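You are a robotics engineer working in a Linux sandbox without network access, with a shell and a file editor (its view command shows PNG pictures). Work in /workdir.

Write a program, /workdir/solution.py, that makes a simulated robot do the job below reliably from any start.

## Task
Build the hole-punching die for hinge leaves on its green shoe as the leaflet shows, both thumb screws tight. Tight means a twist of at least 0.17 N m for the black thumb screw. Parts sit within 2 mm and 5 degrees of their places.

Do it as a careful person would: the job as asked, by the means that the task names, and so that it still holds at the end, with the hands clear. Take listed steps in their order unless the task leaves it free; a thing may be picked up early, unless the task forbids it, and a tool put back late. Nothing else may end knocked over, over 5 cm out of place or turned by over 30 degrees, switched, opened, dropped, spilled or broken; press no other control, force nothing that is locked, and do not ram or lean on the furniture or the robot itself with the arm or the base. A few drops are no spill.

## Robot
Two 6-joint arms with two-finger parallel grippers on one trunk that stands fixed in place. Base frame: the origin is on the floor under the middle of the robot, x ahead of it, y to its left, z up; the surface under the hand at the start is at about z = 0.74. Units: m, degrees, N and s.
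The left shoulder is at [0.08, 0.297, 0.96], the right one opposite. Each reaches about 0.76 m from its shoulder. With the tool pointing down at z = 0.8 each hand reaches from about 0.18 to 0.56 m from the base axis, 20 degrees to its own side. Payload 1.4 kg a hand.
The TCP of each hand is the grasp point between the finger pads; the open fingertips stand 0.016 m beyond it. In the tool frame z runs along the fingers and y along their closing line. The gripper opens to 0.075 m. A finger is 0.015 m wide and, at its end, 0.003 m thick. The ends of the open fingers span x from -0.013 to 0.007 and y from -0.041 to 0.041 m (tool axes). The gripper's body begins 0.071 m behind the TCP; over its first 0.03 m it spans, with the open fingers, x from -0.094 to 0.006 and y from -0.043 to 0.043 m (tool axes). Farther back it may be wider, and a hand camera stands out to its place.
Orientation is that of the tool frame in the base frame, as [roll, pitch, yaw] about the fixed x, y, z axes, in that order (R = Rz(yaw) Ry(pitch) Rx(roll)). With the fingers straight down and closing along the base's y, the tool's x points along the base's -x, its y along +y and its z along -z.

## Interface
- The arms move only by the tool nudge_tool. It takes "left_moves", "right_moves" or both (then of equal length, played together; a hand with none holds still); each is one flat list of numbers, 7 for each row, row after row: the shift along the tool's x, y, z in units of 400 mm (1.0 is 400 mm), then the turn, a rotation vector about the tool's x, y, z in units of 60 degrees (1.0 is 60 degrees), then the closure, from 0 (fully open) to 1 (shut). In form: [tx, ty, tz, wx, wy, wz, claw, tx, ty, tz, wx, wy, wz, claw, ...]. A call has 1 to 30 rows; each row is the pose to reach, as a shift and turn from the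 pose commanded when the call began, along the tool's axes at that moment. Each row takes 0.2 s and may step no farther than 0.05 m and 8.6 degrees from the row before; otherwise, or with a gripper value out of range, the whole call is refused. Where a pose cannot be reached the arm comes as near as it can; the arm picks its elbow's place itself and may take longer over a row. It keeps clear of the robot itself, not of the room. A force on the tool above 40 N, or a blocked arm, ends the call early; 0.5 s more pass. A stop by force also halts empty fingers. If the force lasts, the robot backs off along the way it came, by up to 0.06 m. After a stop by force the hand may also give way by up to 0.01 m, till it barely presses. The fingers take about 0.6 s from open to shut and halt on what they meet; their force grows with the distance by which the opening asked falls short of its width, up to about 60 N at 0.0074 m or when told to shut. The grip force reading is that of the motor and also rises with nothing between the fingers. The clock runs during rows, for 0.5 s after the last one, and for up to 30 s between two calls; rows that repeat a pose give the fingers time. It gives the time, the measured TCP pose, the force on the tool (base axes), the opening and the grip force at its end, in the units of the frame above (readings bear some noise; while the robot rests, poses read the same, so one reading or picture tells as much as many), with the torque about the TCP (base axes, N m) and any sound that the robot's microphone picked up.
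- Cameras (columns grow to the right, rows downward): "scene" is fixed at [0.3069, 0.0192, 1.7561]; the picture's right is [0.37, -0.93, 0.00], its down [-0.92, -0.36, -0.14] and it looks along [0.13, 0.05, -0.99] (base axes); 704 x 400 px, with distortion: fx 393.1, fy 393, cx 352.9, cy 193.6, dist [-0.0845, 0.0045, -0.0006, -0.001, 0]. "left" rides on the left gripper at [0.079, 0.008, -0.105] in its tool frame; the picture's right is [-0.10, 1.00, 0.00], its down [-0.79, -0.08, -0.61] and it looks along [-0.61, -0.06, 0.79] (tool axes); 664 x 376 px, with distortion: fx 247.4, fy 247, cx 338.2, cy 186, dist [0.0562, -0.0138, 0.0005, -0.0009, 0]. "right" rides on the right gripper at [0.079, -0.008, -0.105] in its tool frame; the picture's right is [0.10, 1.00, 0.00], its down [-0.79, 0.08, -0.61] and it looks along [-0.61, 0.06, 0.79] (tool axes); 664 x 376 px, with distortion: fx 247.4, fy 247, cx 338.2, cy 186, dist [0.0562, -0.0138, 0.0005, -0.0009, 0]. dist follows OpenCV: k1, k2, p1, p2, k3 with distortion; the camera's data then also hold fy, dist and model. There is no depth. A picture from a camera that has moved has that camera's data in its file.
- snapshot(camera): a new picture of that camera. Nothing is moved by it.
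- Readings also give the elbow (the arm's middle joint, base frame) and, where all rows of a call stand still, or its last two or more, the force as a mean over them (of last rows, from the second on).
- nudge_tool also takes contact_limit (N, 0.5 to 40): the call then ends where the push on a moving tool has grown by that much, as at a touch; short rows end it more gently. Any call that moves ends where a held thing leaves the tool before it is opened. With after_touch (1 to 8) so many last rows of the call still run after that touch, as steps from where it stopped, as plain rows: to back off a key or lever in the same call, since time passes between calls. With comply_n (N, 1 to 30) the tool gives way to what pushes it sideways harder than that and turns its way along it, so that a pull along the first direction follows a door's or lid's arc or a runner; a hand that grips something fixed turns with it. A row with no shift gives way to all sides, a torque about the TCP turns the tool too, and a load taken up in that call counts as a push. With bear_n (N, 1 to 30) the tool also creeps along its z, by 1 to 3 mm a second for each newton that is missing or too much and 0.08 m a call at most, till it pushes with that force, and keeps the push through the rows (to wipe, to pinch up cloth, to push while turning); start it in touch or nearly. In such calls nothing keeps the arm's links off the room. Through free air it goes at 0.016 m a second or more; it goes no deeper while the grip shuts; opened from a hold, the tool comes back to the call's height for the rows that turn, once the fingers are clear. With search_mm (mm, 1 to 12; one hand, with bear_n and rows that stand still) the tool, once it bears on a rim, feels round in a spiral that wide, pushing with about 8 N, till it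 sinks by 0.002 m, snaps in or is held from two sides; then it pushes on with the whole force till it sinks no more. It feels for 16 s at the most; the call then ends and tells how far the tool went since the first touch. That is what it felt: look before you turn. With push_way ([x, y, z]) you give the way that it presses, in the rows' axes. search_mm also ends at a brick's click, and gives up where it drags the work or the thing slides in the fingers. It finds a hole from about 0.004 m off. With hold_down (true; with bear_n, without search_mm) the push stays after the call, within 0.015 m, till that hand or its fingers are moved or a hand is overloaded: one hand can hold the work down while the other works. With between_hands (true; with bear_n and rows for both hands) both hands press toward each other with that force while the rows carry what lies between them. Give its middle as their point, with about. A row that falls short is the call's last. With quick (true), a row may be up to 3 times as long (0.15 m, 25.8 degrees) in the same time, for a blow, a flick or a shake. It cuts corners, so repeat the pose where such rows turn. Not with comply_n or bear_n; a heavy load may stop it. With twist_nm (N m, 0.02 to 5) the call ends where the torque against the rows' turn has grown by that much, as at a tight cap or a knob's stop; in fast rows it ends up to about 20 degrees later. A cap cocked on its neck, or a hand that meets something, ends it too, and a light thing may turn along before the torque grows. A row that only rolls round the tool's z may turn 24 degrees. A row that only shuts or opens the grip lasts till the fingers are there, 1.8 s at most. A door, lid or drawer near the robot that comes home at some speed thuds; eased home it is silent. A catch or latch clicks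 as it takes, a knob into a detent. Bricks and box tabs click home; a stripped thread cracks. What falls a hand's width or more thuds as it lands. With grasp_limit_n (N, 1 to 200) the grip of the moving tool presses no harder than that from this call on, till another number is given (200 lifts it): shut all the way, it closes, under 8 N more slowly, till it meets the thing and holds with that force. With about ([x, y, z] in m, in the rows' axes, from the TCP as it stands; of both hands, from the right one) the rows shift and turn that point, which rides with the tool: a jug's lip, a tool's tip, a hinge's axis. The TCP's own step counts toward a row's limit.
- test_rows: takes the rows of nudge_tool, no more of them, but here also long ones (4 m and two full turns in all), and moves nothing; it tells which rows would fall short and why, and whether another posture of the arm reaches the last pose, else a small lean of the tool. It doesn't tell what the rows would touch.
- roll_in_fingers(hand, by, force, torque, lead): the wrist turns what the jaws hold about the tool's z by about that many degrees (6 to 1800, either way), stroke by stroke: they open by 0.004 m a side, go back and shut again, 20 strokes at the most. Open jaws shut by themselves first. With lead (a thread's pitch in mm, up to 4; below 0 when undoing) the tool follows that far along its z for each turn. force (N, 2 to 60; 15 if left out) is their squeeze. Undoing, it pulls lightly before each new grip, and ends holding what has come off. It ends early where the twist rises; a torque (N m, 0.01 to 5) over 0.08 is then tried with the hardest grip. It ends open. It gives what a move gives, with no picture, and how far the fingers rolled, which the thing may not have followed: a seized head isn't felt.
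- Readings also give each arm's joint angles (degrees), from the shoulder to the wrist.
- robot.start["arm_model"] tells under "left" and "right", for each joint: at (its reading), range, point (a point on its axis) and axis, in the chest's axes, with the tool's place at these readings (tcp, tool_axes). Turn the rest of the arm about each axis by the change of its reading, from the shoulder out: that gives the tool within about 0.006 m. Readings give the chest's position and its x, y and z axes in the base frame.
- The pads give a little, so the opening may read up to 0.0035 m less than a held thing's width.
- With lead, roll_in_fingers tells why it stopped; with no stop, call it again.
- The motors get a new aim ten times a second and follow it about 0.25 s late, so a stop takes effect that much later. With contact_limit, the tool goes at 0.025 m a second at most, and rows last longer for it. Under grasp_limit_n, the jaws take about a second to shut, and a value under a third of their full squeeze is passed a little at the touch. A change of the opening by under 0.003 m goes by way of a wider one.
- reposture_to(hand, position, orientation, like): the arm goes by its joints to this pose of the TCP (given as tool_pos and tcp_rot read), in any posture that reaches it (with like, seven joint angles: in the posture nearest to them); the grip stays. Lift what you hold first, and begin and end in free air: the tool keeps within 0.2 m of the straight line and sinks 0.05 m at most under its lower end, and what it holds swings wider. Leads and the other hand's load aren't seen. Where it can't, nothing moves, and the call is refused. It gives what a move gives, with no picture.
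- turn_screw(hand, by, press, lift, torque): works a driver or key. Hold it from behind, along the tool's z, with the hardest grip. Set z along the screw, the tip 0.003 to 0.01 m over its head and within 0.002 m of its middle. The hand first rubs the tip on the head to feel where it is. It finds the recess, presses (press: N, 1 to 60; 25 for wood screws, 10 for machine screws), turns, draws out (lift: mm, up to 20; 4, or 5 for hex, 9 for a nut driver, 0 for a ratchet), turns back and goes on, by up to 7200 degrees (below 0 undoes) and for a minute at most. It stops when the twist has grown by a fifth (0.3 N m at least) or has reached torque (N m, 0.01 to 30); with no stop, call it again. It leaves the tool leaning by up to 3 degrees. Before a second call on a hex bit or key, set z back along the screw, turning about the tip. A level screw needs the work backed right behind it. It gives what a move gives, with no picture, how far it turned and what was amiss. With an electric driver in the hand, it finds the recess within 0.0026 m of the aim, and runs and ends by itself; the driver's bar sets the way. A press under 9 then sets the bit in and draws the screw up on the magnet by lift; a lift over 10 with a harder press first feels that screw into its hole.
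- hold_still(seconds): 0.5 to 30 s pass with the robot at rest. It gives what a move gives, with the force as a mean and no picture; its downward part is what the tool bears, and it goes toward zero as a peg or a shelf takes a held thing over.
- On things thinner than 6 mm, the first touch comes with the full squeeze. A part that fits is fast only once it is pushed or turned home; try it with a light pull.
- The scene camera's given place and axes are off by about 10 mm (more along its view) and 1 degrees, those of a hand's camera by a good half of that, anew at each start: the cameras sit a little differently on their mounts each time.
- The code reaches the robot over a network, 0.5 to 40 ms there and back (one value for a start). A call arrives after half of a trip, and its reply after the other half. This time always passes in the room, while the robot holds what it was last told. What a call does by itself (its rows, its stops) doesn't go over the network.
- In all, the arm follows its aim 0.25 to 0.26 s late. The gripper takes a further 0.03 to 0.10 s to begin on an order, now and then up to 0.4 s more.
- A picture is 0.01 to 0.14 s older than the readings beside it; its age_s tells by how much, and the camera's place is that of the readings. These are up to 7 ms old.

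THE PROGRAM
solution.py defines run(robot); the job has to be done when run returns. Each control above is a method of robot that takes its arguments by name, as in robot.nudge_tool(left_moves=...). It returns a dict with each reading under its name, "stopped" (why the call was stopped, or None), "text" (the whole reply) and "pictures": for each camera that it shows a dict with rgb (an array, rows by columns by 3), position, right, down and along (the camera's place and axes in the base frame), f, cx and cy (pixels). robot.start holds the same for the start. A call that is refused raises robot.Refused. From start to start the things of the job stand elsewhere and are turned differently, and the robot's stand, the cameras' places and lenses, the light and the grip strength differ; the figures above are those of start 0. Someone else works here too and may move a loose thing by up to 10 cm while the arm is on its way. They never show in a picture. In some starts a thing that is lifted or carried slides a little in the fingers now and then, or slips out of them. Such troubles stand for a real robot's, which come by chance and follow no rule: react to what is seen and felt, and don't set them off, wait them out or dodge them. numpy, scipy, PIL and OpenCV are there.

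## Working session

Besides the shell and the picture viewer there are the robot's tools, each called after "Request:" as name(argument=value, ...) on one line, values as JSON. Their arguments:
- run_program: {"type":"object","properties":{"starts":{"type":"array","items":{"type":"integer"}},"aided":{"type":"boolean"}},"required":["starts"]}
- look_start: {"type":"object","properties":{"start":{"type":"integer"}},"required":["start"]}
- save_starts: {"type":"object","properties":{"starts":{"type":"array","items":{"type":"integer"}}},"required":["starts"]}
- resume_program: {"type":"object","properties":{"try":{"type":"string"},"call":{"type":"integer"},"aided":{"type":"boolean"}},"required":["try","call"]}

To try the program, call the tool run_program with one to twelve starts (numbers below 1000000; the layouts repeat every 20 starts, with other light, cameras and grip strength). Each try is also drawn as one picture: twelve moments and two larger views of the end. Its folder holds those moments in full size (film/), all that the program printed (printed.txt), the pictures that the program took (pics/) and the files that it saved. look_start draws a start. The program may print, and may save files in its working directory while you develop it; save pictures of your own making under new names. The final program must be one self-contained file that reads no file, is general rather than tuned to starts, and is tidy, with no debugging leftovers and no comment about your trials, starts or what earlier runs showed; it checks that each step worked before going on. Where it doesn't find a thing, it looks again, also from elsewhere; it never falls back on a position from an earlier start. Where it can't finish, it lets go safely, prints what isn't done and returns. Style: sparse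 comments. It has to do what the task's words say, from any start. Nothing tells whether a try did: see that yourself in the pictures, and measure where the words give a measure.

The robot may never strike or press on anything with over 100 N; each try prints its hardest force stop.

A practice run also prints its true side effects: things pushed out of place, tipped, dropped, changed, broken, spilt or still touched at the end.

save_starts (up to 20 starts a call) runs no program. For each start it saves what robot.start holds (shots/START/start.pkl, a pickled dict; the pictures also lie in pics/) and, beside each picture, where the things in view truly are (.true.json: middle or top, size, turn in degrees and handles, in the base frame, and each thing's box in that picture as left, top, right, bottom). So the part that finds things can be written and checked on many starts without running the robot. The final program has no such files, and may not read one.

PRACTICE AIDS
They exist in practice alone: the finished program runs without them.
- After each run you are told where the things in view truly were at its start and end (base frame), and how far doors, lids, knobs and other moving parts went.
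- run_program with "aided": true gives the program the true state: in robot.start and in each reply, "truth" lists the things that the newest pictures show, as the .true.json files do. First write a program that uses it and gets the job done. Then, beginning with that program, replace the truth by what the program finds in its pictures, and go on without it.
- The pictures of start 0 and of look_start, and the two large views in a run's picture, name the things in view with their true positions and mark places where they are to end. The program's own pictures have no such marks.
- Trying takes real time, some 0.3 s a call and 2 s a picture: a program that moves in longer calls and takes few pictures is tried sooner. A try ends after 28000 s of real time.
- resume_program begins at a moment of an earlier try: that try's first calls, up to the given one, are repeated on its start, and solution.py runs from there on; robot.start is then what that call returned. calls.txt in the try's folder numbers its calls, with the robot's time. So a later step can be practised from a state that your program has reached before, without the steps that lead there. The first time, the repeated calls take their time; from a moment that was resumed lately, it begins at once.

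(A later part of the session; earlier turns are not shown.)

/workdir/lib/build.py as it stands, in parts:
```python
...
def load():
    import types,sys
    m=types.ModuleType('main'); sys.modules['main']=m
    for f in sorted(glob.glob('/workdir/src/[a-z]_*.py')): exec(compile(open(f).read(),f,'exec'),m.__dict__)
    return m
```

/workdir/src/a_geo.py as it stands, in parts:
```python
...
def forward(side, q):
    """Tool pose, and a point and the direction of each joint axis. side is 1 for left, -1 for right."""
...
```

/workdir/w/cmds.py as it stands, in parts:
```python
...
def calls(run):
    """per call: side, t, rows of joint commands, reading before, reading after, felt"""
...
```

```bash
cd /workdir; cat > w/t.py <<'EOF'
from cmds import *
np.set_printoptions(formatter={'float':lambda x:'%5.1f'%x})
for c in calls(sys.argv[1]):
    if c['side']==int(sys.argv[2]) and len(c['c'])>9 and np.allclose(c['c'][-2],c['c'][-3]):
        d=c['c'][-2]-c['q']; p,R,pts,ax=forward(c['side'],c['q']); way=np.sign(c['c'][-2]-c['c'][-1])
        print('%4.0f'%c['t'],'minq3 %3.0f'%c['c'][:,2].min(),'q',c['q'][1:4],'way',way[1:4].astype(int),'lead',d[1:4],'w %.3f'%c['w'])
for n,k,r in pickle.load(open(f'/workdir/runs/{sys.argv[1]}/log.pkl','rb')):
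    if n=='test_rows': print(r); break
for n,k,r in pickle.load(open(f'/workdir/runs/{sys.argv[1]}/log.pkl','rb')):
    if n=='nudge_tool' and not r['text'].startswith('t:'): print(r['t'],r['text'].split('\nt:')[0][:200])
EOF
cd w; python t.py 019_start0 1
```

```text
   8 minq3  56 q [ 42.3  57.1  79.9] way [ 1 -1  1] lead [  1.5  -1.2   1.0] w 0.075
  11 minq3  60 q [ 26.6  78.0  75.0] way [-1  1 -1] lead [ -1.8   1.0  -1.0] w 0.075
  14 minq3  41 q [ 50.2  43.3  85.9] way [ 1 -1  1] lead [  1.9  -1.9   1.3] w 0.075
  17 minq3  50 q [ 15.2  93.2  70.7] way [-1  1 -1] lead [ -1.3   0.9  -0.9] w 0.075
  20 minq3  76 q [ 29.7  76.4  85.2] way [ 1 -1  1] lead [  0.8  -0.4   0.5] w 0.075
  70 minq3  58 q [ 55.2  61.4  54.0] way [ 1  1 -1] lead [  1.1   1.3  -1.0] w 0.022
  78 minq3  47 q [ 60.0  51.5  59.7] way [ 1  1 -1] lead [  1.8  -0.0  -0.8] w 0.007
  97 minq3  51 q [ 61.0  53.8  55.4] way [0 0 0] lead [  1.5   0.3  -0.6] w 0.007
 111 minq3  51 q [ 39.7  89.4  26.8] way [-1  1 -1] lead [ -1.5   0.4  -0.9] w 0.022
 130 minq3  54 q [ 57.1  57.5  41.4] way [ 1  1 -1] lead [  1.6   0.6  -1.4] w 0.007
 166 minq3  58 q [  0.4 105.6  72.5] way [-1  1  1] lead [ -1.2   0.6   0.9] w 0.016
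 176 minq3 105 q [  3.4 132.3   0.7] way [ 1  1 -1] lead [  1.1   0.8  -1.2] w 0.016
 202 minq3 132 q [  8.4 138.8  17.2] way [1 1 1] lead [  1.0   0.4   0.7] w 0.028
 218 minq3  50 q [ 59.3  52.2  51.5] way [ 1  1 -1] lead [  1.5   0.8  -1.1] w 0.012
 254 minq3  49 q [ 59.1  61.2  20.1] way [ 1  1 -1] lead [  1.5   0.2  -0.7] w 0.028
 266 minq3  58 q [ 38.3  96.7   8.8] way [ 1  1 -1] lead [  1.5   0.3  -0.9] w 0.013
 292 minq3  43 q [ 67.6  44.3  28.1] way [ 1 -1  1] lead [  1.8  -1.7   1.6] w 0.028
 305 minq3  41 q [ 42.9  89.0  10.5] way [ 1  1 -1] lead [  1.6   0.2  -0.8] w 0.013
 330 minq3  49 q [ 51.6  55.4  63.7] way [ 1  1 -1] lead [  1.7  -0.2  -0.3] w 0.025
 338 minq3  40 q [ 56.6  46.2  67.3] way [-1  1 -1] lead [ -1.7  -0.1  -0.7] w 0.011
 367 minq3  48 q [ 31.2  93.3  23.8] way [-1  1 -1] lead [ -1.9   0.8  -0.9] w 0.026
 381 minq3  57 q [ 49.8  61.9  36.1] way [ 1  1 -1] lead [  1.6  -0.3  -1.4] w 0.011
 403 minq3  61 q [ 20.1 120.0  22.3] way [-1  1 -1] lead [ -1.4   0.4  -0.4] w 0.037
 411 minq3  61 q [ 44.2  62.0  57.1] way [ 1 -1  1] lead [  1.4  -1.3   0.8] w 0.022
 423 minq3  67 q [ 49.1  74.0  40.3] way [0 0 0] lead [  1.8   1.2  -1.6] w 0.022
 434 minq3  65 q [ 48.7  76.5  24.0] way [ 1  1 -1] lead [  1.1   0.6  -1.1] w 0.036
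 447 minq3  58 q [ 47.5  59.6  41.1] way [ 1 -1  1] lead [  1.0  -1.1   0.7] w 0.022
 459 minq3  59 q [ 55.2  65.1  29.9] way [0 0 0] lead [  1.6   2.0  -1.6] w 0.022
 481 minq3  58 q [  0.4 104.7  73.1] way [-1  1  1] lead [ -1.0   0.7   0.7] w 0.030
 491 minq3 104 q [  9.5 114.9  23.2] way [ 1  1 -1] lead [  0.8   1.1  -1.1] w 0.030
 518 minq3 103 q [ 31.6 103.8  28.8] way [ 1 -1  1] lead [  1.0  -1.0   0.9] w 0.026
 527 minq3  38 q [ 58.0  39.2  65.5] way [ 1 -1  1] lead [  1.8  -1.3   1.1] w 0.010
 557 minq3  40 q [ 53.2  54.6  53.1] way [-1  1 -1] lead [ -1.9   0.3  -0.8] w 0.025
 566 minq3  40 q [ 57.3  40.7  65.4] way [ 1 -1  1] lead [  1.5  -1.1   0.9] w 0.011
{'stopped': None, 'text': 'every row is in reach', 'every row is in reach': ''}
```

```bash
cd /workdir; ls; wc -l src/*.py lib/*.py; cat src/a_geo.py
```

```text
lib
pics
resume.txt
runs
shots
solution.py
src
start0
w
   358 src/a_geo.py
   339 src/b_see.py
   289 src/c_arm.py
   230 src/d_find.py
   242 src/e_plan.py
   373 src/f_job.py
     7 lib/build.py
    27 lib/data.py
   136 lib/dbg.py
    36 lib/dev.py
    14 lib/ed.py
    34 lib/kin.py
    13 lib/plot.py
    51 lib/vis.py
  2149 total
"""Builds the hole-punching die: dowels, die plate, bushes, pillars, springs, punch plate, punches, top plate, screws.

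One Kalman filter holds the errors of both arms and the poses of all things. It is fed by fitting the things'
edges to the pictures of the hand cameras. Lengths are in m, joint angles in degrees.
"""
import cv2
import numpy as np
from scipy.spatial import ConvexHull
from scipy.spatial.transform import Rotation

MM = 1e-3
DEG = np.pi / 180
EYE = np.eye(3)
UP = EYE[2]
TABLE = 0.74
norm = np.linalg.norm


# ---------------------------------------------------------------- geometry

def skew(v):
    return np.array([[0, -v[2], v[1]], [v[2], 0, -v[0]], [-v[1], v[0], 0]])


def cross(a, b):
    return np.stack([a[..., 1] * b[..., 2] - a[..., 2] * b[..., 1], a[..., 2] * b[..., 0] - a[..., 0] * b[..., 2],
                     a[..., 0] * b[..., 1] - a[..., 1] * b[..., 0]], -1)


def unit(v):
    return v / (norm(v, axis=-1, keepdims=True) + 1e-12)


def rot(v):
    return cv2.Rodrigues(np.asarray(v, float))[0]


def apply(R, v):
    return (R @ np.asarray(v)[..., None])[..., 0]


def rotvec(R):
    return Rotation.from_matrix(R).as_rotvec()


def turned(axis, degrees):
    """Turns about the x, y or z axis (0, 1, 2) by one angle or by a stack of them."""
    a = np.asarray(degrees)[..., None, None] * DEG
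    K = skew(EYE[axis])
    return EYE + np.sin(a) * K + (1 - np.cos(a)) * (K @ K)


def yawed(degrees):
    return turned(2, degrees)


def bearing(v):
    return np.arctan2(v[..., 1], v[..., 0]) / DEG


def lean(v):
    """The angle between a direction and straight up."""
    return np.arccos(np.clip(v[..., 2], -1, 1)) / DEG


def wrap(angle, period=360):
    return (angle + period / 2) % period - period / 2


def swing(a, b):
    """The shortest rotation vector that turns direction a into b."""
    axis = cross(a, b)
    return unit(axis) * np.arctan2(norm(axis), a @ b)


def lever(r):
    """Carries a twist (shift, turn) over to the point that lies r farther on."""
    A = np.eye(6)
    A[:3, 3:] = -skew(r)
    return A


def twice(R):
    return np.kron(np.eye(2), R)


def tool_axes(heading, tilt):
    """Fingers down, then swung by tilt toward heading; they close on a level line."""
    return yawed(heading) @ turned(1, -tilt) @ np.diag([-1., 1, -1])


# ---------------------------------------------------------------- kinematics

JOINT_LOW = np.array([-148, -88, 24, -88, 2, -118.])
JOINT_HIGH = np.array([173, 118, 175, 88, 178, 118.])
LINK_MASS = np.array([1.47, .98, .47, .4, .7])


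def forward(side, q):
    """Tool pose, and a point and the direction of each joint axis. side is 1 for left, -1 for right."""
    points = np.array([[.06, 0, .96], [.08, 0, .96], [.08, 0, 1.224], [.02, 0, 1.469], [.02, 0, 1.543],
                       [.02, 0, 1.543], [.064, -.1663 * side, 1.543]]) + [0, .3 * side, 0]
    axes = np.array([[0, 0, -side], [0, 1, 0], [0, 1, 0], [0, 1, 0], [-side, 0, 0], [0, 1, 0.]])
    R, p = EYE, np.zeros(3)
    for i in range(6):
        r = rot(axes[i] * q[i] * DEG)
        points[i], axes[i], p, R = R @ points[i] + p, R @ axes[i], p + R @ (points[i] - r @ points[i]), R @ r
    return R @ points[6] + p, R @ np.array([[1, 0, 0], [0, 0, -side], [0, side, 0]]), points[:6], axes


def inverse(side, p, R):
    """Joint angles for a tool pose, or for a stack of poses; nan where it is out of reach."""
    x, z = R[..., 0], R[..., 2]
    wrist = p - .044 * x - .1663 * z - [.06, .3 * side, .96]
    a = np.arctan2(wrist[..., 1], wrist[..., 0])
    out = np.stack([np.cos(a), np.sin(a), 0 * a], -1)
    pitch = np.arctan2((z * out).sum(-1), z[..., 2]) % (2 * np.pi)
    r = (wrist * out).sum(-1) - .02 - .074 * np.sin(pitch)
    h = wrist[..., 2] - .074 * np.cos(pitch)
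    upper, fore = .264, np.hypot(.06, .245)
    c = (r * r + h * h - upper ** 2 - fore ** 2) / (2 * upper * fore)
    bend = np.where(abs(c) <= 1, np.arccos(np.clip(c, -1, 1)), np.nan)
    q2 = np.arctan2(r, h) - np.arctan2(fore * np.sin(bend), upper + fore * np.cos(bend))
    q3 = bend + np.arctan2(.06, .245)
    q5 = np.arccos(np.clip(-side * cross(out, z)[..., 2], -1, 1))
    x0 = np.cos(pitch)[..., None] * out - np.sin(pitch)[..., None] * UP
    q6 = np.arctan2((cross(x0, x) * z).sum(-1), (x0 * x).sum(-1))
    return np.stack([-side * a, q2, q3, pitch - q2 - q3, q5, -side * q6], -1) / DEG


def joint_room(q):
    """Degrees left to the nearest joint limit."""
    return np.nan_to_num(np.minimum(q - JOINT_LOW, JOINT_HIGH - q).min(-1), nan=-99)


def jacobian(p, points, axes):
    """Twist of the tool at p for one degree of each joint."""
    return np.vstack([cross(axes, p - points).T, axes.T]) * DEG


def gravity_torque(R, points, axes):
    centres = np.vstack([(points[1:4] + points[2:5]) / 2, points[4] + np.outer([.02, .08], R[:, 2])])
    moments = cross(centres[None] - points[:, None], np.outer(LINK_MASS, -9.8 * UP)[None])
    return np.triu((moments * axes[:, None]).sum(-1), -1).sum(1)


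# ---------------------------------------------------------------- shapes

def segment(a, b, step):
    a, b = np.array(a, float), np.array(b, float)
    n = max(1, round(norm(b - a) / step))
    return np.c_[a + np.outer((np.arange(n) + .5) / n, b - a), np.tile((b - a) / n, (n, 1))]


def circle(x, y, z, r, n):
    a = (np.arange(n) + .5) * 2 * np.pi / n
    c, s = r * np.cos(a), r * np.sin(a)
    return np.c_[x + c, y + s, z + 0 * a, -s * 2 * np.pi / n, c * 2 * np.pi / n, 0 * a]


def rectangle(hx, hy, z, step, y=0):
    c = [(hx, y - hy, z), (hx, y + hy, z), (-hx, y + hy, z), (-hx, y - hy, z)]
    return np.vstack([segment(c[i - 1], c[i], step) for i in range(4)])


def corners(xs, ys, zs):
    return np.array([[x, y, z] for x in xs for y in ys for z in zs], float)


class Solid:
    """A convex piece, from its corners in mm."""

    def __init__(self, points):
        self.points = np.array(points, float) * MM
        planes = np.unique(ConvexHull(self.points).equations.round(5), axis=0)
        self.normals, self.offsets = planes[:, :3], planes[:, 3]
        self.centre = self.points.mean(0)
        self.radius = norm(self.points - self.centre, axis=1).max()

    def distance(self, X):
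        return (X @ self.normals.T + self.offsets).max(-1)

    def hides(self, eye, X, margin):
        rays = X - eye
        hidden = norm(cross(unit(rays), self.centre - eye), axis=1) < self.radius + 2 * abs(margin)
        if hidden.any():
            slope = rays[hidden] @ self.normals.T + 1e-12
            t = (margin - self.offsets - self.normals @ eye) / slope
            enter = np.where(slope < 0, t, 0).max(1).clip(0)
            hidden[hidden] = enter < np.where(slope > 0, t, 1).min(1).clip(None, 1)
        return hidden


def block(hx, hy, z0, z1, y=0):
    return Solid(corners((-hx, hx), (y - hy, y + hy), (z0, z1)))


class Shape:
    """Solids, and edges given as rows of a point and a step along the edge, in mm."""
    round = False

    def __init__(self, solids, edges, holes=(), mass=0.):
        self.solids, self.mass = solids, mass
        rims = [circle(x, y, z, r, int(8 + 2 * r)) for x, y, z, r in holes]
        self.lines = np.vstack(list(edges) + rims) * MM
        self.is_hole = np.arange(len(self.lines)) >= sum(map(len, edges))
        self.points = points = np.vstack([s.points for s in solids])
        self.height = points[:, 2].max()
        self.centre = (points.min(0) + points.max(0)) / 2
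        self.reach = norm(points - self.centre, axis=1).max()

    def edges(self, eye):
        return self.lines, self.is_hole

    def sketch(self, eyes):
        """A few edges for each of many eyes, which of them show, and the turn about z that they need."""
        thin = len(self.lines) // 60 + 1
        lines, solid = self.lines[::thin] * np.repeat([1, thin], 3), self.solids[0]
        on_face = abs(lines[:, :3] @ solid.normals.T + solid.offsets) < 1e-5
        facing = eyes @ solid.normals.T + solid.offsets > 0
        return lines[None].astype(np.float32), (facing @ on_face.T) | ~on_face.any(1), np.zeros(len(eyes))

    def lowest(self, R):
        return (self.points @ R[..., 2, :, None]).min((-1, -2))


class Plate(Shape):
    def __init__(self, width, length, height, holes, mass):
        hx, hy = width / 2, length / 2
        edges = [rectangle(hx, hy, height, 4), rectangle(hx, hy, 0, 6)]
        edges += [segment(c, c + UP * height, 4) for c in corners((-hx, hx), (-hy, hy), (0,))]
        rims = [(0, y, height, r) for at, r in holes for y in {at, -at}]
        super().__init__([block(hx, hy, 0, height)], edges, rims, mass)
        self.width, self.length = width * MM, length * MM


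class Turned(Shape):
    """A part that is round about its z, from pieces (r0, z0, r1, z1) and the heights of its crisp rims."""
    round = True

    def __init__(self, pieces, crisp, mass, bore=0):
        profile = np.array([(0, pieces[0][1])] + [p for piece in pieces for p in (piece[:2], piece[2:])] + [(0, pieces[-1][3])])
        profile = profile[np.r_[True, norm(np.diff(profile, axis=0), axis=1) > 0]]
        faces = unit(np.diff(profile, axis=0))[:, ::-1] * [1, -1]
        rims, sides = [], []
        for (r, z), before, after in zip(profile[1:-1], faces[:-1], faces[1:]):
            if before[0] * after[1] - before[1] * after[0] > 0:
                rims.append(circle(0, 0, z, r, int(8 + 2.5 * r)))
                sides += [np.r_[before, after, z in crisp]] * len(rims[-1])
        groups = np.split(np.array(pieces), [i + 1 for i in range(len(pieces) - 1) if pieces[i + 1][0] > pieces[i][2]])
        solids = [Solid(np.vstack([circle(0, 0, z, r, 12)[:, :3] for r, z in group.reshape(-1, 2)])) for group in groups]
        super().__init__(solids, rims, [(0, 0, pieces[-1][3], bore)] if bore else (), mass)
        self.sides = np.array(sides + [(0, 1, 0, 1, 1)] * (len(self.lines) - len(sides)))
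        self.flanks = np.vstack([segment((r0, 0, z0), (r1, 0, z1), 1.8) for r0, z0, r1, z1 in pieces]) * MM
        self.pieces = np.array(pieces) * MM
        self.radius = self.pieces[:, ::2].max()
        self.shaft = self.pieces[self.pieces[:, 1] < .015, ::2].max()
        self.even = self.shaft == self.radius
        self.lying = max(range(60, 91), key=lambda a: self.lowest(turned(1, a)) - (turned(1, a) @ self.centre)[2])
        self.sketches = np.array([self.outline_from(level) for level in np.arange(-82.5, 90, 15)], np.float32)

    def outline_from(self, elevation, count=28):
        eye = self.centre + .25 * np.array([np.cos(elevation * DEG), 0, np.sin(elevation * DEG)])
        lines = self.edges(eye)[0]
        lines = lines[~np.any([solid.hides(eye, lines[:, :3], -.2 * MM) for solid in self.solids], 0)]
        length = norm(cross(lines[:, 3:], unit(eye - self.centre)), axis=1)
        chosen = np.searchsorted(length.cumsum(), (np.arange(count) + .5) * length.sum() / count)
        return np.c_[lines[chosen, :3], lines[chosen, 3:] * (length.sum() / count / length[chosen])[:, None]]

    def sketch(self, eyes):
        level = (np.arcsin(unit(eyes - self.centre)[:, 2]) / DEG + 90) // 15
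        return self.sketches[level.astype(int)], True, np.arctan2(eyes[:, 1], eyes[:, 0])

    def edges(self, eye):
        sight = eye - self.lines[:, :3]
        sight = np.c_[(sight[:, :2] * unit(self.lines[:, :2])).sum(1), sight[:, 2]]
        first, second = ((sight * self.sides[:, k:k + 2]).sum(1) > 0 for k in (0, 2))
        shown = (first != second) | first & (self.sides[:, 4] > 0)
        lines = [self.lines[shown]]
        r, _, z, dr, _, dz = self.flanks.T
        opening = np.arccos(np.clip((r + dr / dz * (eye[2] - z)) / norm(eye[:2]), -1, 1))
        for sign in (1, -1):
            a = np.arctan2(eye[1], eye[0]) + sign * opening
            c, s = np.cos(a), np.sin(a)
            lines.append(np.c_[r * c, r * s, z, dr * c, dr * s, dz][abs(np.sin(opening)) > .3])
        lines = np.vstack(lines)
        return lines, np.r_[self.is_hole[shown], np.zeros(len(lines) - shown.sum(), bool)]


SHOE_TOP = 0.762
RACK_HOLES = [(0, -25, 4.6), (0, 25, 4.6), (0, 75, 4.6), (-52, -5, 4.6), (-52, 60, 4.6),
              (50, -80, 5), (50, -35, 5), (50, 15, 7), (50, 75, 7)]
SHAPES = {
    'shoe': Shape([block(40, 98, -22, 0), block(50, 125, -22, -17)]
                  + [Solid(block(7, 7, -17, -11).points / MM + c) for c in corners((-37, 37), (-112, 112), (0,))],
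                  [rectangle(40, 98, 0, 6), rectangle(50, 125, -17, 8), rectangle(40, 98, -17, 10)],
                  [(0, y, 0, r) for at, r in ((0, 2.65), (26, 2.65), (46, 3.9), (72, 5.95)) for y in {at, -at}]),
    'rack': Shape([block(76, 104, -22, 0)], [rectangle(76, 104, 0, 8)], [(x, y, 0, r) for x, y, r in RACK_HOLES[:5]]),
    'tray': Shape([block(117.5, 100, -18, -12), block(103, 5, -12, 0, 35), block(103, 5, -12, 0, -35)],
                  [rectangle(117.5, 100, -12, 10), rectangle(103, 5, 0, 10, 35), rectangle(103, 5, 0, 10, -35)]),
    'leaflet': Shape([Solid(np.vstack([corners((0, 280), (-212, 212), (0,)), corners((140,), (-212, 212), (263,))]))],
                     [segment((0, -212, 0), (0, 212, 0), 10)] + [segment((0, y, 0), (94, y, 176.6), 10) for y in (-212, 212)]),
    'dowel': Turned([(2.4, 0, 4, 1.6), (4, 1.6, 4, 34.4), (4, 34.4, 2.4, 36)], [], .014),
    'pillar': Turned([(4.3, 0, 6, 1.7), (6, 1.7, 6, 90.3), (6, 90.3, 4.3, 92)], [], .08),
    'bush': Turned([(6.3, 0, 7, .7), (7, .7, 7, 19)], [19], .02, 3),
    'spring': Turned([(10, .4, 11.3, 2.4), (11.3, 2.4, 11.3, 43.4), (11.3, 43.4, 10, 45.4)], [], .04),
    'punch': Turned([(2.5, 0, 2.5, 6), (2.5, 6, 4, 9.5), (4, 9.5, 4, 33), (6, 33, 6, 40.4), (6, 40.4, 5.4, 41)], [41], .018),
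    'screw': Turned([(3, 0, 4, 1.2), (4, 1.2, 4, 20), (7, 20, 7, 29), (12.3, 29, 12.3, 38), (12.3, 38, 11.4, 39)], [20], .03),
    'die plate': Plate(40, 114, 10, ((0, 7.2), (26, 7.2), (46, 4.2)), .3),
    'punch plate': Plate(42, 174, 10, ((0, 4.2), (26, 4.2), (46, 3.5), (72, 6.3)), .2),
    'top plate': Plate(42, 174, 15, ((46, 4.3), (72, 6.3)), .3),
}

# One finger in mm, y outward from its pad.
FINGER_OUTLINE = np.array([[-54.8, 2.3, -40], [-34.1, 1.1, -15], [-7, -.1, 16], [4.5, -.1, 16], [6, .2, 16],
                           [6, 2.7, 16], [5.6, 7.8, -10.5], [5.6, 22.1, -45]])
FINGER_SECTIONS = [corners((-7, 6), (0, 2.8), (16,)), corners((-30, 6), (0, 7.8), (-10.5,)),
                   corners((-84, 6), (0, 33), (-71,))]
PADS = np.array([0, 0, 10 * MM])
FINGER_SOLIDS = {sign: [Solid(np.vstack(FINGER_SECTIONS[i:i + 2]) * [1, sign, 1]) for i in (0, 1)] for sign in (1, -1)}


class Relief:
    """The height of the things over a patch of the table."""

    def __init__(self, bodies, centre=(.5, 0), half=(.45, .7), cell=3 * MM, floor=TABLE):
        self.cell, self.corner = cell, np.array(centre[:2]) - half
        self.size = (2 * np.array(half) / cell).astype(int)
        self.maps = {0: np.full(self.size, floor, np.float32)}
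        for body in bodies:
            p, R, _ = body.pose()
            for solid in body.shape.solids:
                self.add(solid, p, R)

    def cells(self, X):
        return ((X[..., :2] - self.corner) / self.cell + .5).astype(np.int32).clip(0, self.size - 1)

    def add(self, solid, p, R):
        cells = self.cells(solid.points @ R.T + p)
        (i0, j0), (i1, j1) = cells.min(0), cells.max(0) + 1
        x, y = np.ogrid[i0:i1, j0:j1]
        top, bottom = np.inf, -np.inf
        for n, d in zip(solid.normals @ R.T, solid.offsets):
            room = -d - n[0] * (x * self.cell + self.corner[0] - p[0]) - n[1] * (y * self.cell + self.corner[1] - p[1])
            if n[2] > -1e-6:
                top = np.minimum(top, room / max(n[2], 1e-6))
            else:
                bottom = np.maximum(bottom, room / n[2])
        patch = self.maps[0][i0:i1, j0:j1]
        patch[:] = np.where(top >= bottom, np.maximum(patch, top + p[2]), patch)

    def height(self, X, margin=0):
        """The greatest height within margin of each point."""
        k = round(margin / self.cell)
        if k not in self.maps:
            self.maps[k] = cv2.dilate(self.maps[0], cv2.getStructuringElement(cv2.MORPH_ELLIPSE, (2 * k + 1,) * 2))
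        cells = self.cells(X)
        return self.maps[k][cells[..., 0], cells[..., 1]]
```

```bash
cd /workdir; cat src/b_see.py
```

```text
# ---------------------------------------------------------------- pictures

class View:
    """A picture of a hand camera, with the state of its arm."""

    def __init__(self, picture, arm):
        self.rgb, self.arm, self.state = picture['rgb'], arm, arm.state
        self.focal = np.array([picture['f'], picture['fy']])
        self.centre = np.array([picture['cx'], picture['cy']])
        self.dist = np.array(picture['dist'], float)
        self.size = np.array(self.rgb.shape[1::-1])
        self.cache, self.shares = {}, {}
        self.locate()

    def locate(self):
        self.p, self.R, self.A = self.arm.camera(self.state)
        self.fingers = self.arm.solids(self.state, False)
        p, R, _ = self.arm.tool(self.state)
        self.gripper_row = self.project(p + R @ [.008, 0, -.062])[1]

    def project(self, X):
        return self.pixel((X - self.p) @ self.R)

    def pixel(self, C):
        z = np.maximum(C[..., 2], 1e-3)
        x, y = C[..., 0] / z, C[..., 1] / z
        r = np.minimum(x * x + y * y, 3)
        k1, k2, p1, p2, k3 = self.dist.tolist()
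        (fx, fy), (cx, cy) = self.focal.tolist(), self.centre.tolist()
        return np.stack([(x * k + 2 * p1 * x * y + p2 * (r + 2 * x * x)) * fx + cx,
                         (y * k + p1 * (r + 2 * y * y) + 2 * p2 * x * y) * fy + cy], -1)

    def rays(self, uv):
        K = np.array([[self.focal[0], 0, self.centre[0]], [0, self.focal[1], self.centre[1]], [0, 0, 1]])
        xy = cv2.undistortPoints(np.array(uv, float).reshape(-1, 1, 2), K, self.dist).reshape(-1, 2)
        return np.c_[xy, np.ones(len(xy))] @ self.R.T

    def on_plane(self, uv, z):
        rays = self.rays(uv)
        return self.p + rays * ((z - self.p[2]) / np.minimum(rays[:, 2], -1e-3))[:, None]

    def inside(self, uv):
        u, v = uv[..., 0], uv[..., 1]
        behind_gripper = (v > self.gripper_row) & (abs(u - self.centre[0]) < 270)
        return (u > 4) & (v > 4) & (u < self.size[0] - 5) & (v < self.size[1] - 5) & ~behind_gripper

    @property
    def image(self):
        """Brightness and two colour differences, on a scale on which shade and light count alike."""
        if 'image' not in self.cache:
            log = cv2.LUT(self.rgb, (np.log(np.arange(256) + 24.) * 100).astype(np.float32))
            self.cache['image'] = cv2.transform(log, np.array([[.3, .4, .3], [.9, -.9, 0], [.4, .4, -.8]]))
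        return self.cache['image']

    def edge_field(self, blur):
        """The direction of the edges (as a doubled angle), with their strength levelled."""
        if blur not in self.cache:
            smooth = cv2.GaussianBlur(self.image, (0, 0), .8)
            gx, gy = (cv2.Sobel(smooth, -1, *d, scale=1 / 8) for d in ((1, 0), (0, 1)))
            xx, yy, xy = (cv2.transform(a * b, np.ones((1, 3))) for a, b in ((gx, gx), (gy, gy), (gx, gy)))
            level = np.sqrt(xx + yy + 1e-6) * (np.sqrt(xx + yy) + 5)
            self.cache[blur] = cv2.GaussianBlur(cv2.merge([(xx - yy) / level, 2 * xy / level]), (0, 0), blur)
        return self.cache[blur]

    def agreement(self, uv, normal, blur):
        """How well the picture bears out edges at uv (any leading shape) with these normals."""
        field = sample(self.edge_field(blur), uv)
        nx, ny = normal[..., 0], normal[..., 1]
        return field[..., 0] * (nx * nx - ny * ny) + field[..., 1] * 2 * nx * ny

    def nearest_edge(self, uv, normal, radius, darker):
        """Offset along the normal and strength of the likeliest edge; darker tells which side must be darker."""
        k = np.arange(-2 * radius - 2, 2 * radius + 3) * .5
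        line = uv[:, None] + normal[:, None] * k[:, None]
        along = (normal[:, ::-1] * [.8, -.8])[:, None]
        profile = sample(self.image, line) / 2 + (sample(self.image, line + along) + sample(self.image, line - along)) / 4
        slope, k = profile[:, 2:] - profile[:, :-2], k[2:-2]
        g = np.where(darker[:, None] * slope[..., 0] <= 0, norm(slope, axis=2), 0)
        peaks = (g[:, 1:-1] >= g[:, :-2]) & (g[:, 1:-1] > g[:, 2:])
        score = np.sqrt(g[:, 1:-1]) * peaks * np.exp(-(k / radius) ** 2)
        i, j = np.arange(len(uv)), score.argmax(1)
        a, b, c = g[i, j], g[i, j + 1], g[i, j + 2]
        return k[j] + .25 * np.clip((a - c) / np.minimum(a - 2 * b + c, -1e-6), -1, 1), b * (score[i, j] > 0)


def sample(image, uv):
    flat = uv.astype(np.float32).reshape(-1, 2)
    rows = np.pad(flat, ((0, 256 - len(flat) % 256), (0, 0))).reshape(-1, 256, 2)
    values = cv2.remap(image, rows, None, cv2.INTER_LINEAR, borderMode=cv2.BORDER_REPLICATE)
    return values.reshape(rows.size // 2, -1)[:len(flat)].reshape(*uv.shape[:-1], values.size * 2 // rows.size)


class Outline:
    """The edges of one body that a view should show, and how they shift with a twist of the body."""

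    def __init__(self, view, body, pose, lines, is_hole):
        self.view, self.body = view, body
        self.origin, R, A = pose
        self.A = A - lever(self.origin - view.p) @ view.A
        self.X, self.step = lines[:, :3] @ R.T + self.origin, lines[:, 3:] @ R.T
        self.outward = cross(self.step, R[:, 2]) * is_hole[:, None]
        self.keep(view.inside(view.project(self.X)) & ((self.X - view.p) @ view.R[:, 2] > .02))

    def keep(self, chosen):
        self.X, self.step, self.outward = self.X[chosen], self.step[chosen], self.outward[chosen]

    def prepare(self):
        view, X = self.view, self.X
        self.uv = view.project(X)
        slope = np.stack([view.project(X + e * 1e-5) - self.uv for e in EYE], -1) / 1e-5
        along = np.einsum('nij,nj->ni', slope, self.step)
        self.weight = np.minimum(norm(along, axis=1) / 3, 1)
        self.normal = unit(along)[:, ::-1] * [-1, 1]
        self.darker = -np.sign(np.einsum('ni,nij,nj->n', self.normal, slope, self.outward))
        self.shift = np.concatenate([slope, cross((X - self.origin)[:, None], slope)], -1)
        self.J = np.einsum('ni,nij->nj', self.normal, self.shift)

    def moved(self, twist):
        return self.view.project((self.X - self.origin) @ rot(twist[3:]).T + self.origin + twist[:3])

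    def match(self, twist, radius):
        """Normal equations for the twist from the edges near the moved outline; sets the share that fits."""
        offset, strength = self.view.nearest_edge(self.moved(twist), self.normal, radius, self.darker)
        trust = strength ** 2 / (strength ** 2 + 7 ** 2)
        self.fit = np.average(trust * np.exp(-(offset / .9) ** 2), weights=self.weight)
        w = self.weight * trust / (1 + (offset / (.25 * radius)) ** 2) / (.25 * radius) ** 2
        return (self.J.T * w) @ self.J, self.J.T @ (w * (offset + self.J @ twist))


def root_of(covariance):
    values, vectors = np.linalg.eigh(covariance)
    return vectors * np.sqrt(values.clip(0))


def rough_twists(outlines, S, random):
    """Searches the uncertain directions for the twists that lay the outlines on the pictures' edges."""
    root = root_of(S)
    shift = np.concatenate([o.shift @ root[6 * i:6 * i + 6] for i, o in enumerate(outlines)])
    uv, normal, weight = (np.concatenate([getattr(o, name) for o in outlines]) for name in ('uv', 'normal', 'weight'))
    source = np.concatenate([np.full(len(o.X), id(o.view)) for o in outlines])
    thin = max(1, len(uv) // 220)
    shift, uv, normal, weight, source = (x[::thin] for x in (shift, uv, normal, weight, source))
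    flat = shift.reshape(-1, len(S))
    values, vectors = np.linalg.eigh(flat.T @ flat / len(uv))
    wide = values > .8 ** 2
    if not wide.any():
        return np.zeros(len(S))
    pixels, basis = np.sqrt(values[wide]), vectors[:, wide]
    modes = (flat @ basis).T.astype(np.float32)
    best = np.zeros((1, len(pixels)))
    widest = float(pixels.max())
    stages = [(np.inf, 3, int(np.clip(8 * widest ** 2, 100, 2500)))] if widest > 2.5 else []
    stages += [(6, 3, 400)] * (widest > 6) + [(3, 3, 300)] * (widest > 6) + [(2, 1.2, 250), (1, 1.2, 150)]
    for spread, blur, count in stages:
        steps = random.normal(size=(count, len(pixels))) * np.minimum(1.2, spread / pixels)
        trials = np.vstack([best, best[random.integers(len(best), size=count)] + steps])
        at = uv + (trials.astype(np.float32) @ modes).reshape(len(trials), -1, 2)
        score = -.25 * (trials ** 2).sum(1)
        for view in dict.fromkeys(o.view for o in outlines):
            k = source == id(view)
            score += view.agreement(at[:, k], normal[k], blur) @ weight[k] * thin if k.any() else 0
        best = trials[np.argsort(-score)[:12 if spread > 3 else 4]]
    return root @ basis @ best[0]


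# ---------------------------------------------------------------- estimate

class Body:
    """A thing with its pose: in the room, or in the tool frame of the arm that holds it."""

    def __init__(self, world, kind, p, R, covariance):
        self.world, self.kind, self.shape = world, kind, SHAPES[kind]
        self.p, self.R = np.array(p, float), R
        self.holder = None
        self.seat = None
        self.slot = world.add_states(covariance)

    def pose(self):
        A = np.zeros((6, len(self.world.P)))
        if self.holder is None:
            A[:, self.slot] = np.eye(6)
            return self.p, self.R, A
        p, R, tool = self.holder.tool()
        A[:, self.slot] = twice(R)
        return p + R @ self.p, R @ self.R, A + lever(R @ self.p) @ tool

    def point(self, x=0., y=0., z=0.):
        p, R, _ = self.pose()
        return p + R @ [x, y, z]

    def correct(self, change):
        self.p, self.R = self.p + change[self.slot][:3], rot(change[self.slot][3:]) @ self.R

    def loosen(self, shift, turn):
        """Adds uncertainty, in mm and degrees: in the room's axes, or in the tool's and about the pads."""
        A = lever(self.p - PADS) if self.holder else np.eye(6)
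        self.world.P[self.slot, self.slot] += A @ spread_of(shift, turn) @ A.T

    def tie(self, base, point, shift, turn):
        """Takes in that the body sits square on a point of another, within so many mm and degrees."""
        (p, R, A), (bp, bR, bA) = self.pose(), base.pose()
        error = np.r_[bp + bR @ point - p, swing(R[:, 2], bR[:, 2]) if self.shape.round else rotvec(bR @ R.T)]
        self.world.observe(A - lever(p - bp) @ bA, error, np.sqrt(np.diag(spread_of(shift, turn))))

    def rest_on(self, height):
        """Takes in that the body stands upright at this height."""
        p, R, A = self.pose()
        self.world.observe(A[2:5], np.r_[height - p[2], swing(R[:, 2], UP)[:2]], [.3 * MM, .3 * DEG, .3 * DEG])

    def centre_in_hand(self):
        """Takes in that the closing fingers have squared the body between them."""
        self.loosen([.5, 3, .4], [8, 1, 8])
        axes = self.R.T[2:] if self.shape.round else self.R.T[1:]
        r = axes.T @ axes @ (PADS - self.p)
        A = np.zeros((len(axes) + 1, len(self.world.P)))
        A[0, self.slot], A[1:, self.slot] = lever(r)[1], np.c_[0 * axes, cross(axes, EYE[1])]
        self.world.observe(A, -np.r_[(self.p + r)[1], axes[:, 1]], [.15 * MM] + [.3 * DEG] * len(axes))

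    def pass_to(self, holder):
        p, R, A = self.pose()
        if holder is not None:
            tp, tR, tool = holder.tool()
            p, R, A = tR.T @ (p - tp), tR.T @ R, twice(tR.T) @ (A - lever(p - tp) @ tool)
        self.p, self.R, self.holder = p, R, holder
        self.world.redefine(self.slot, A)


def spread_of(shift, turn):
    return np.diag(np.r_[np.ones(3) * shift * MM, np.ones(3) * turn * DEG] ** 2)


class World:
    def __init__(self):
        self.P = np.zeros((0, 0))
        self.arms, self.bodies = [], []
        self.random = np.random.default_rng(0)

    def add_states(self, covariance):
        slot = slice(len(self.P), len(self.P) + len(covariance))
        self.P = np.pad(self.P, (0, len(covariance)))
        self.P[slot, slot] = covariance
        return slot

    def add(self, kind, p, R, shift, turn):
        self.bodies.append(Body(self, kind, p, R, spread_of(shift, turn)))
        return self.bodies[-1]

    def all(self, kind):
        return [b for b in self.bodies if b.kind == kind]

    def lying(self, but=None):
        """The bodies that no hand holds."""
        return [b for b in self.bodies if not b.holder and b is not but]

    def redefine(self, slot, A):
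        self.P[slot] = A @ self.P
        self.P[:, slot] = self.P @ A.T

    def correct(self, change):
        for thing in self.arms + self.bodies:
            thing.correct(change)

    def observe(self, A, error, sigma):
        """Takes in that A times the change of the state is error, give or take sigma."""
        PA = self.P @ A.T
        gain = PA @ np.linalg.inv(A @ PA + np.diag(np.ones(len(A)) * np.square(sigma)))
        self.correct(gain @ error)
        self.P -= gain @ PA.T
        self.P = (self.P + self.P.T) / 2

    def outlines(self, view, bodies):
        view.locate()
        poses = {b: b.pose() for b in self.bodies}
        found = []
        for body in bodies:
            p, R, _ = poses[body]
            if norm(p - view.p) < (.45 if body.shape.round else .7):
                found.append(Outline(view, body, poses[body], *body.shape.edges((view.p - p) @ R)))
        found = [o for o in found if len(o.X) >= 8]
        if not found:
            return []
        X = np.vstack([o.X for o in found])
        owner = np.concatenate([np.full(len(o.X), id(o.body)) for o in found])
        seen = np.ones(len(X), bool)
        for body, (p, R, _) in poses.items():
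            near = seen & (norm(cross(unit(X - view.p), p + R @ body.shape.centre - view.p), axis=1) < body.shape.reach + MM)
            for chosen, margin in ((near & (owner == id(body)), -.2 * MM), (near & (owner != id(body)), .6 * MM * body.shape.round - .1 * MM)):
                for solid in body.shape.solids if chosen.any() else ():
                    seen[chosen] &= ~solid.hides((view.p - p) @ R, (X[chosen] - p) @ R, margin)
        for arm in self.arms:
            for solid, p, R in arm.solids(view.state if arm is view.arm else None, arm is not view.arm):
                seen &= ~solid.hides((view.p - p) @ R, (X - p) @ R, MM)
        for o in found:
            o.keep(seen[owner == id(o.body)])
        found = [o for o in found if len(o.X) >= 8]
        for o in found:
            o.prepare()
        return [o for o in found if o.weight.sum() > 4]

    def align(self, outlines):
        """The twists that fit the outlines to their picture, with what the filter needs to take them in."""
        A = np.vstack([o.A for o in outlines])
        PA = self.P @ A.T
        S = A @ PA
        blocks = [slice(6 * i, 6 * i + 6) for i in range(len(outlines))]
        for o, k in zip(outlines, blocks):
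            S[k, k] += spread_of(.6 * norm(o.origin - o.view.p), .03)
        own = np.array([np.sqrt(np.trace(o.shift.mean(0) @ S[k, k] @ o.shift.mean(0).T)) for o, k in zip(outlines, blocks)])
        twists = rough_twists(outlines, S, self.random) if own.max() > 1.5 else np.zeros(len(S))
        for radius in (4, 3, 2, 2) if own.max() > 1.5 else (3, 2, 2):
            H, b = np.zeros_like(S), np.zeros(len(S))
            for o, k in zip(outlines, blocks):
                Hk, bk = o.match(twists[k], radius)
                if radius > 2 or o.fit > .2:
                    H[k, k], b[k] = Hk, bk
            M = np.linalg.inv(np.eye(len(S)) + H @ S)
            twists = S @ M @ b
        for o, k in zip(outlines, blocks):
            o.twist = twists[k]
        return PA @ M @ b, PA @ M @ H @ PA.T

    def fit(self, views, bodies):
        """Corrects the estimate by some pictures. Each then tells for these bodies the share of their edges that it shows."""
        for last in (False, False, True):
            outlines = [o for view in views for o in self.outlines(view, bodies)]
            if not outlines:
                return
            change, learnt = self.align(outlines)
            self.correct(change)
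            if last or max(abs(o.shift @ o.twist).max() for o in outlines) < 6:
                break
        self.P -= (learnt + learnt.T) / 2
        for o in outlines:
            o.view.locate()
            o.view.shares[o.body] = o.fit
            o.view.outlines = [x for x in getattr(o.view, 'outlines', []) if x.body is not o.body] + [o]  # DEV
```

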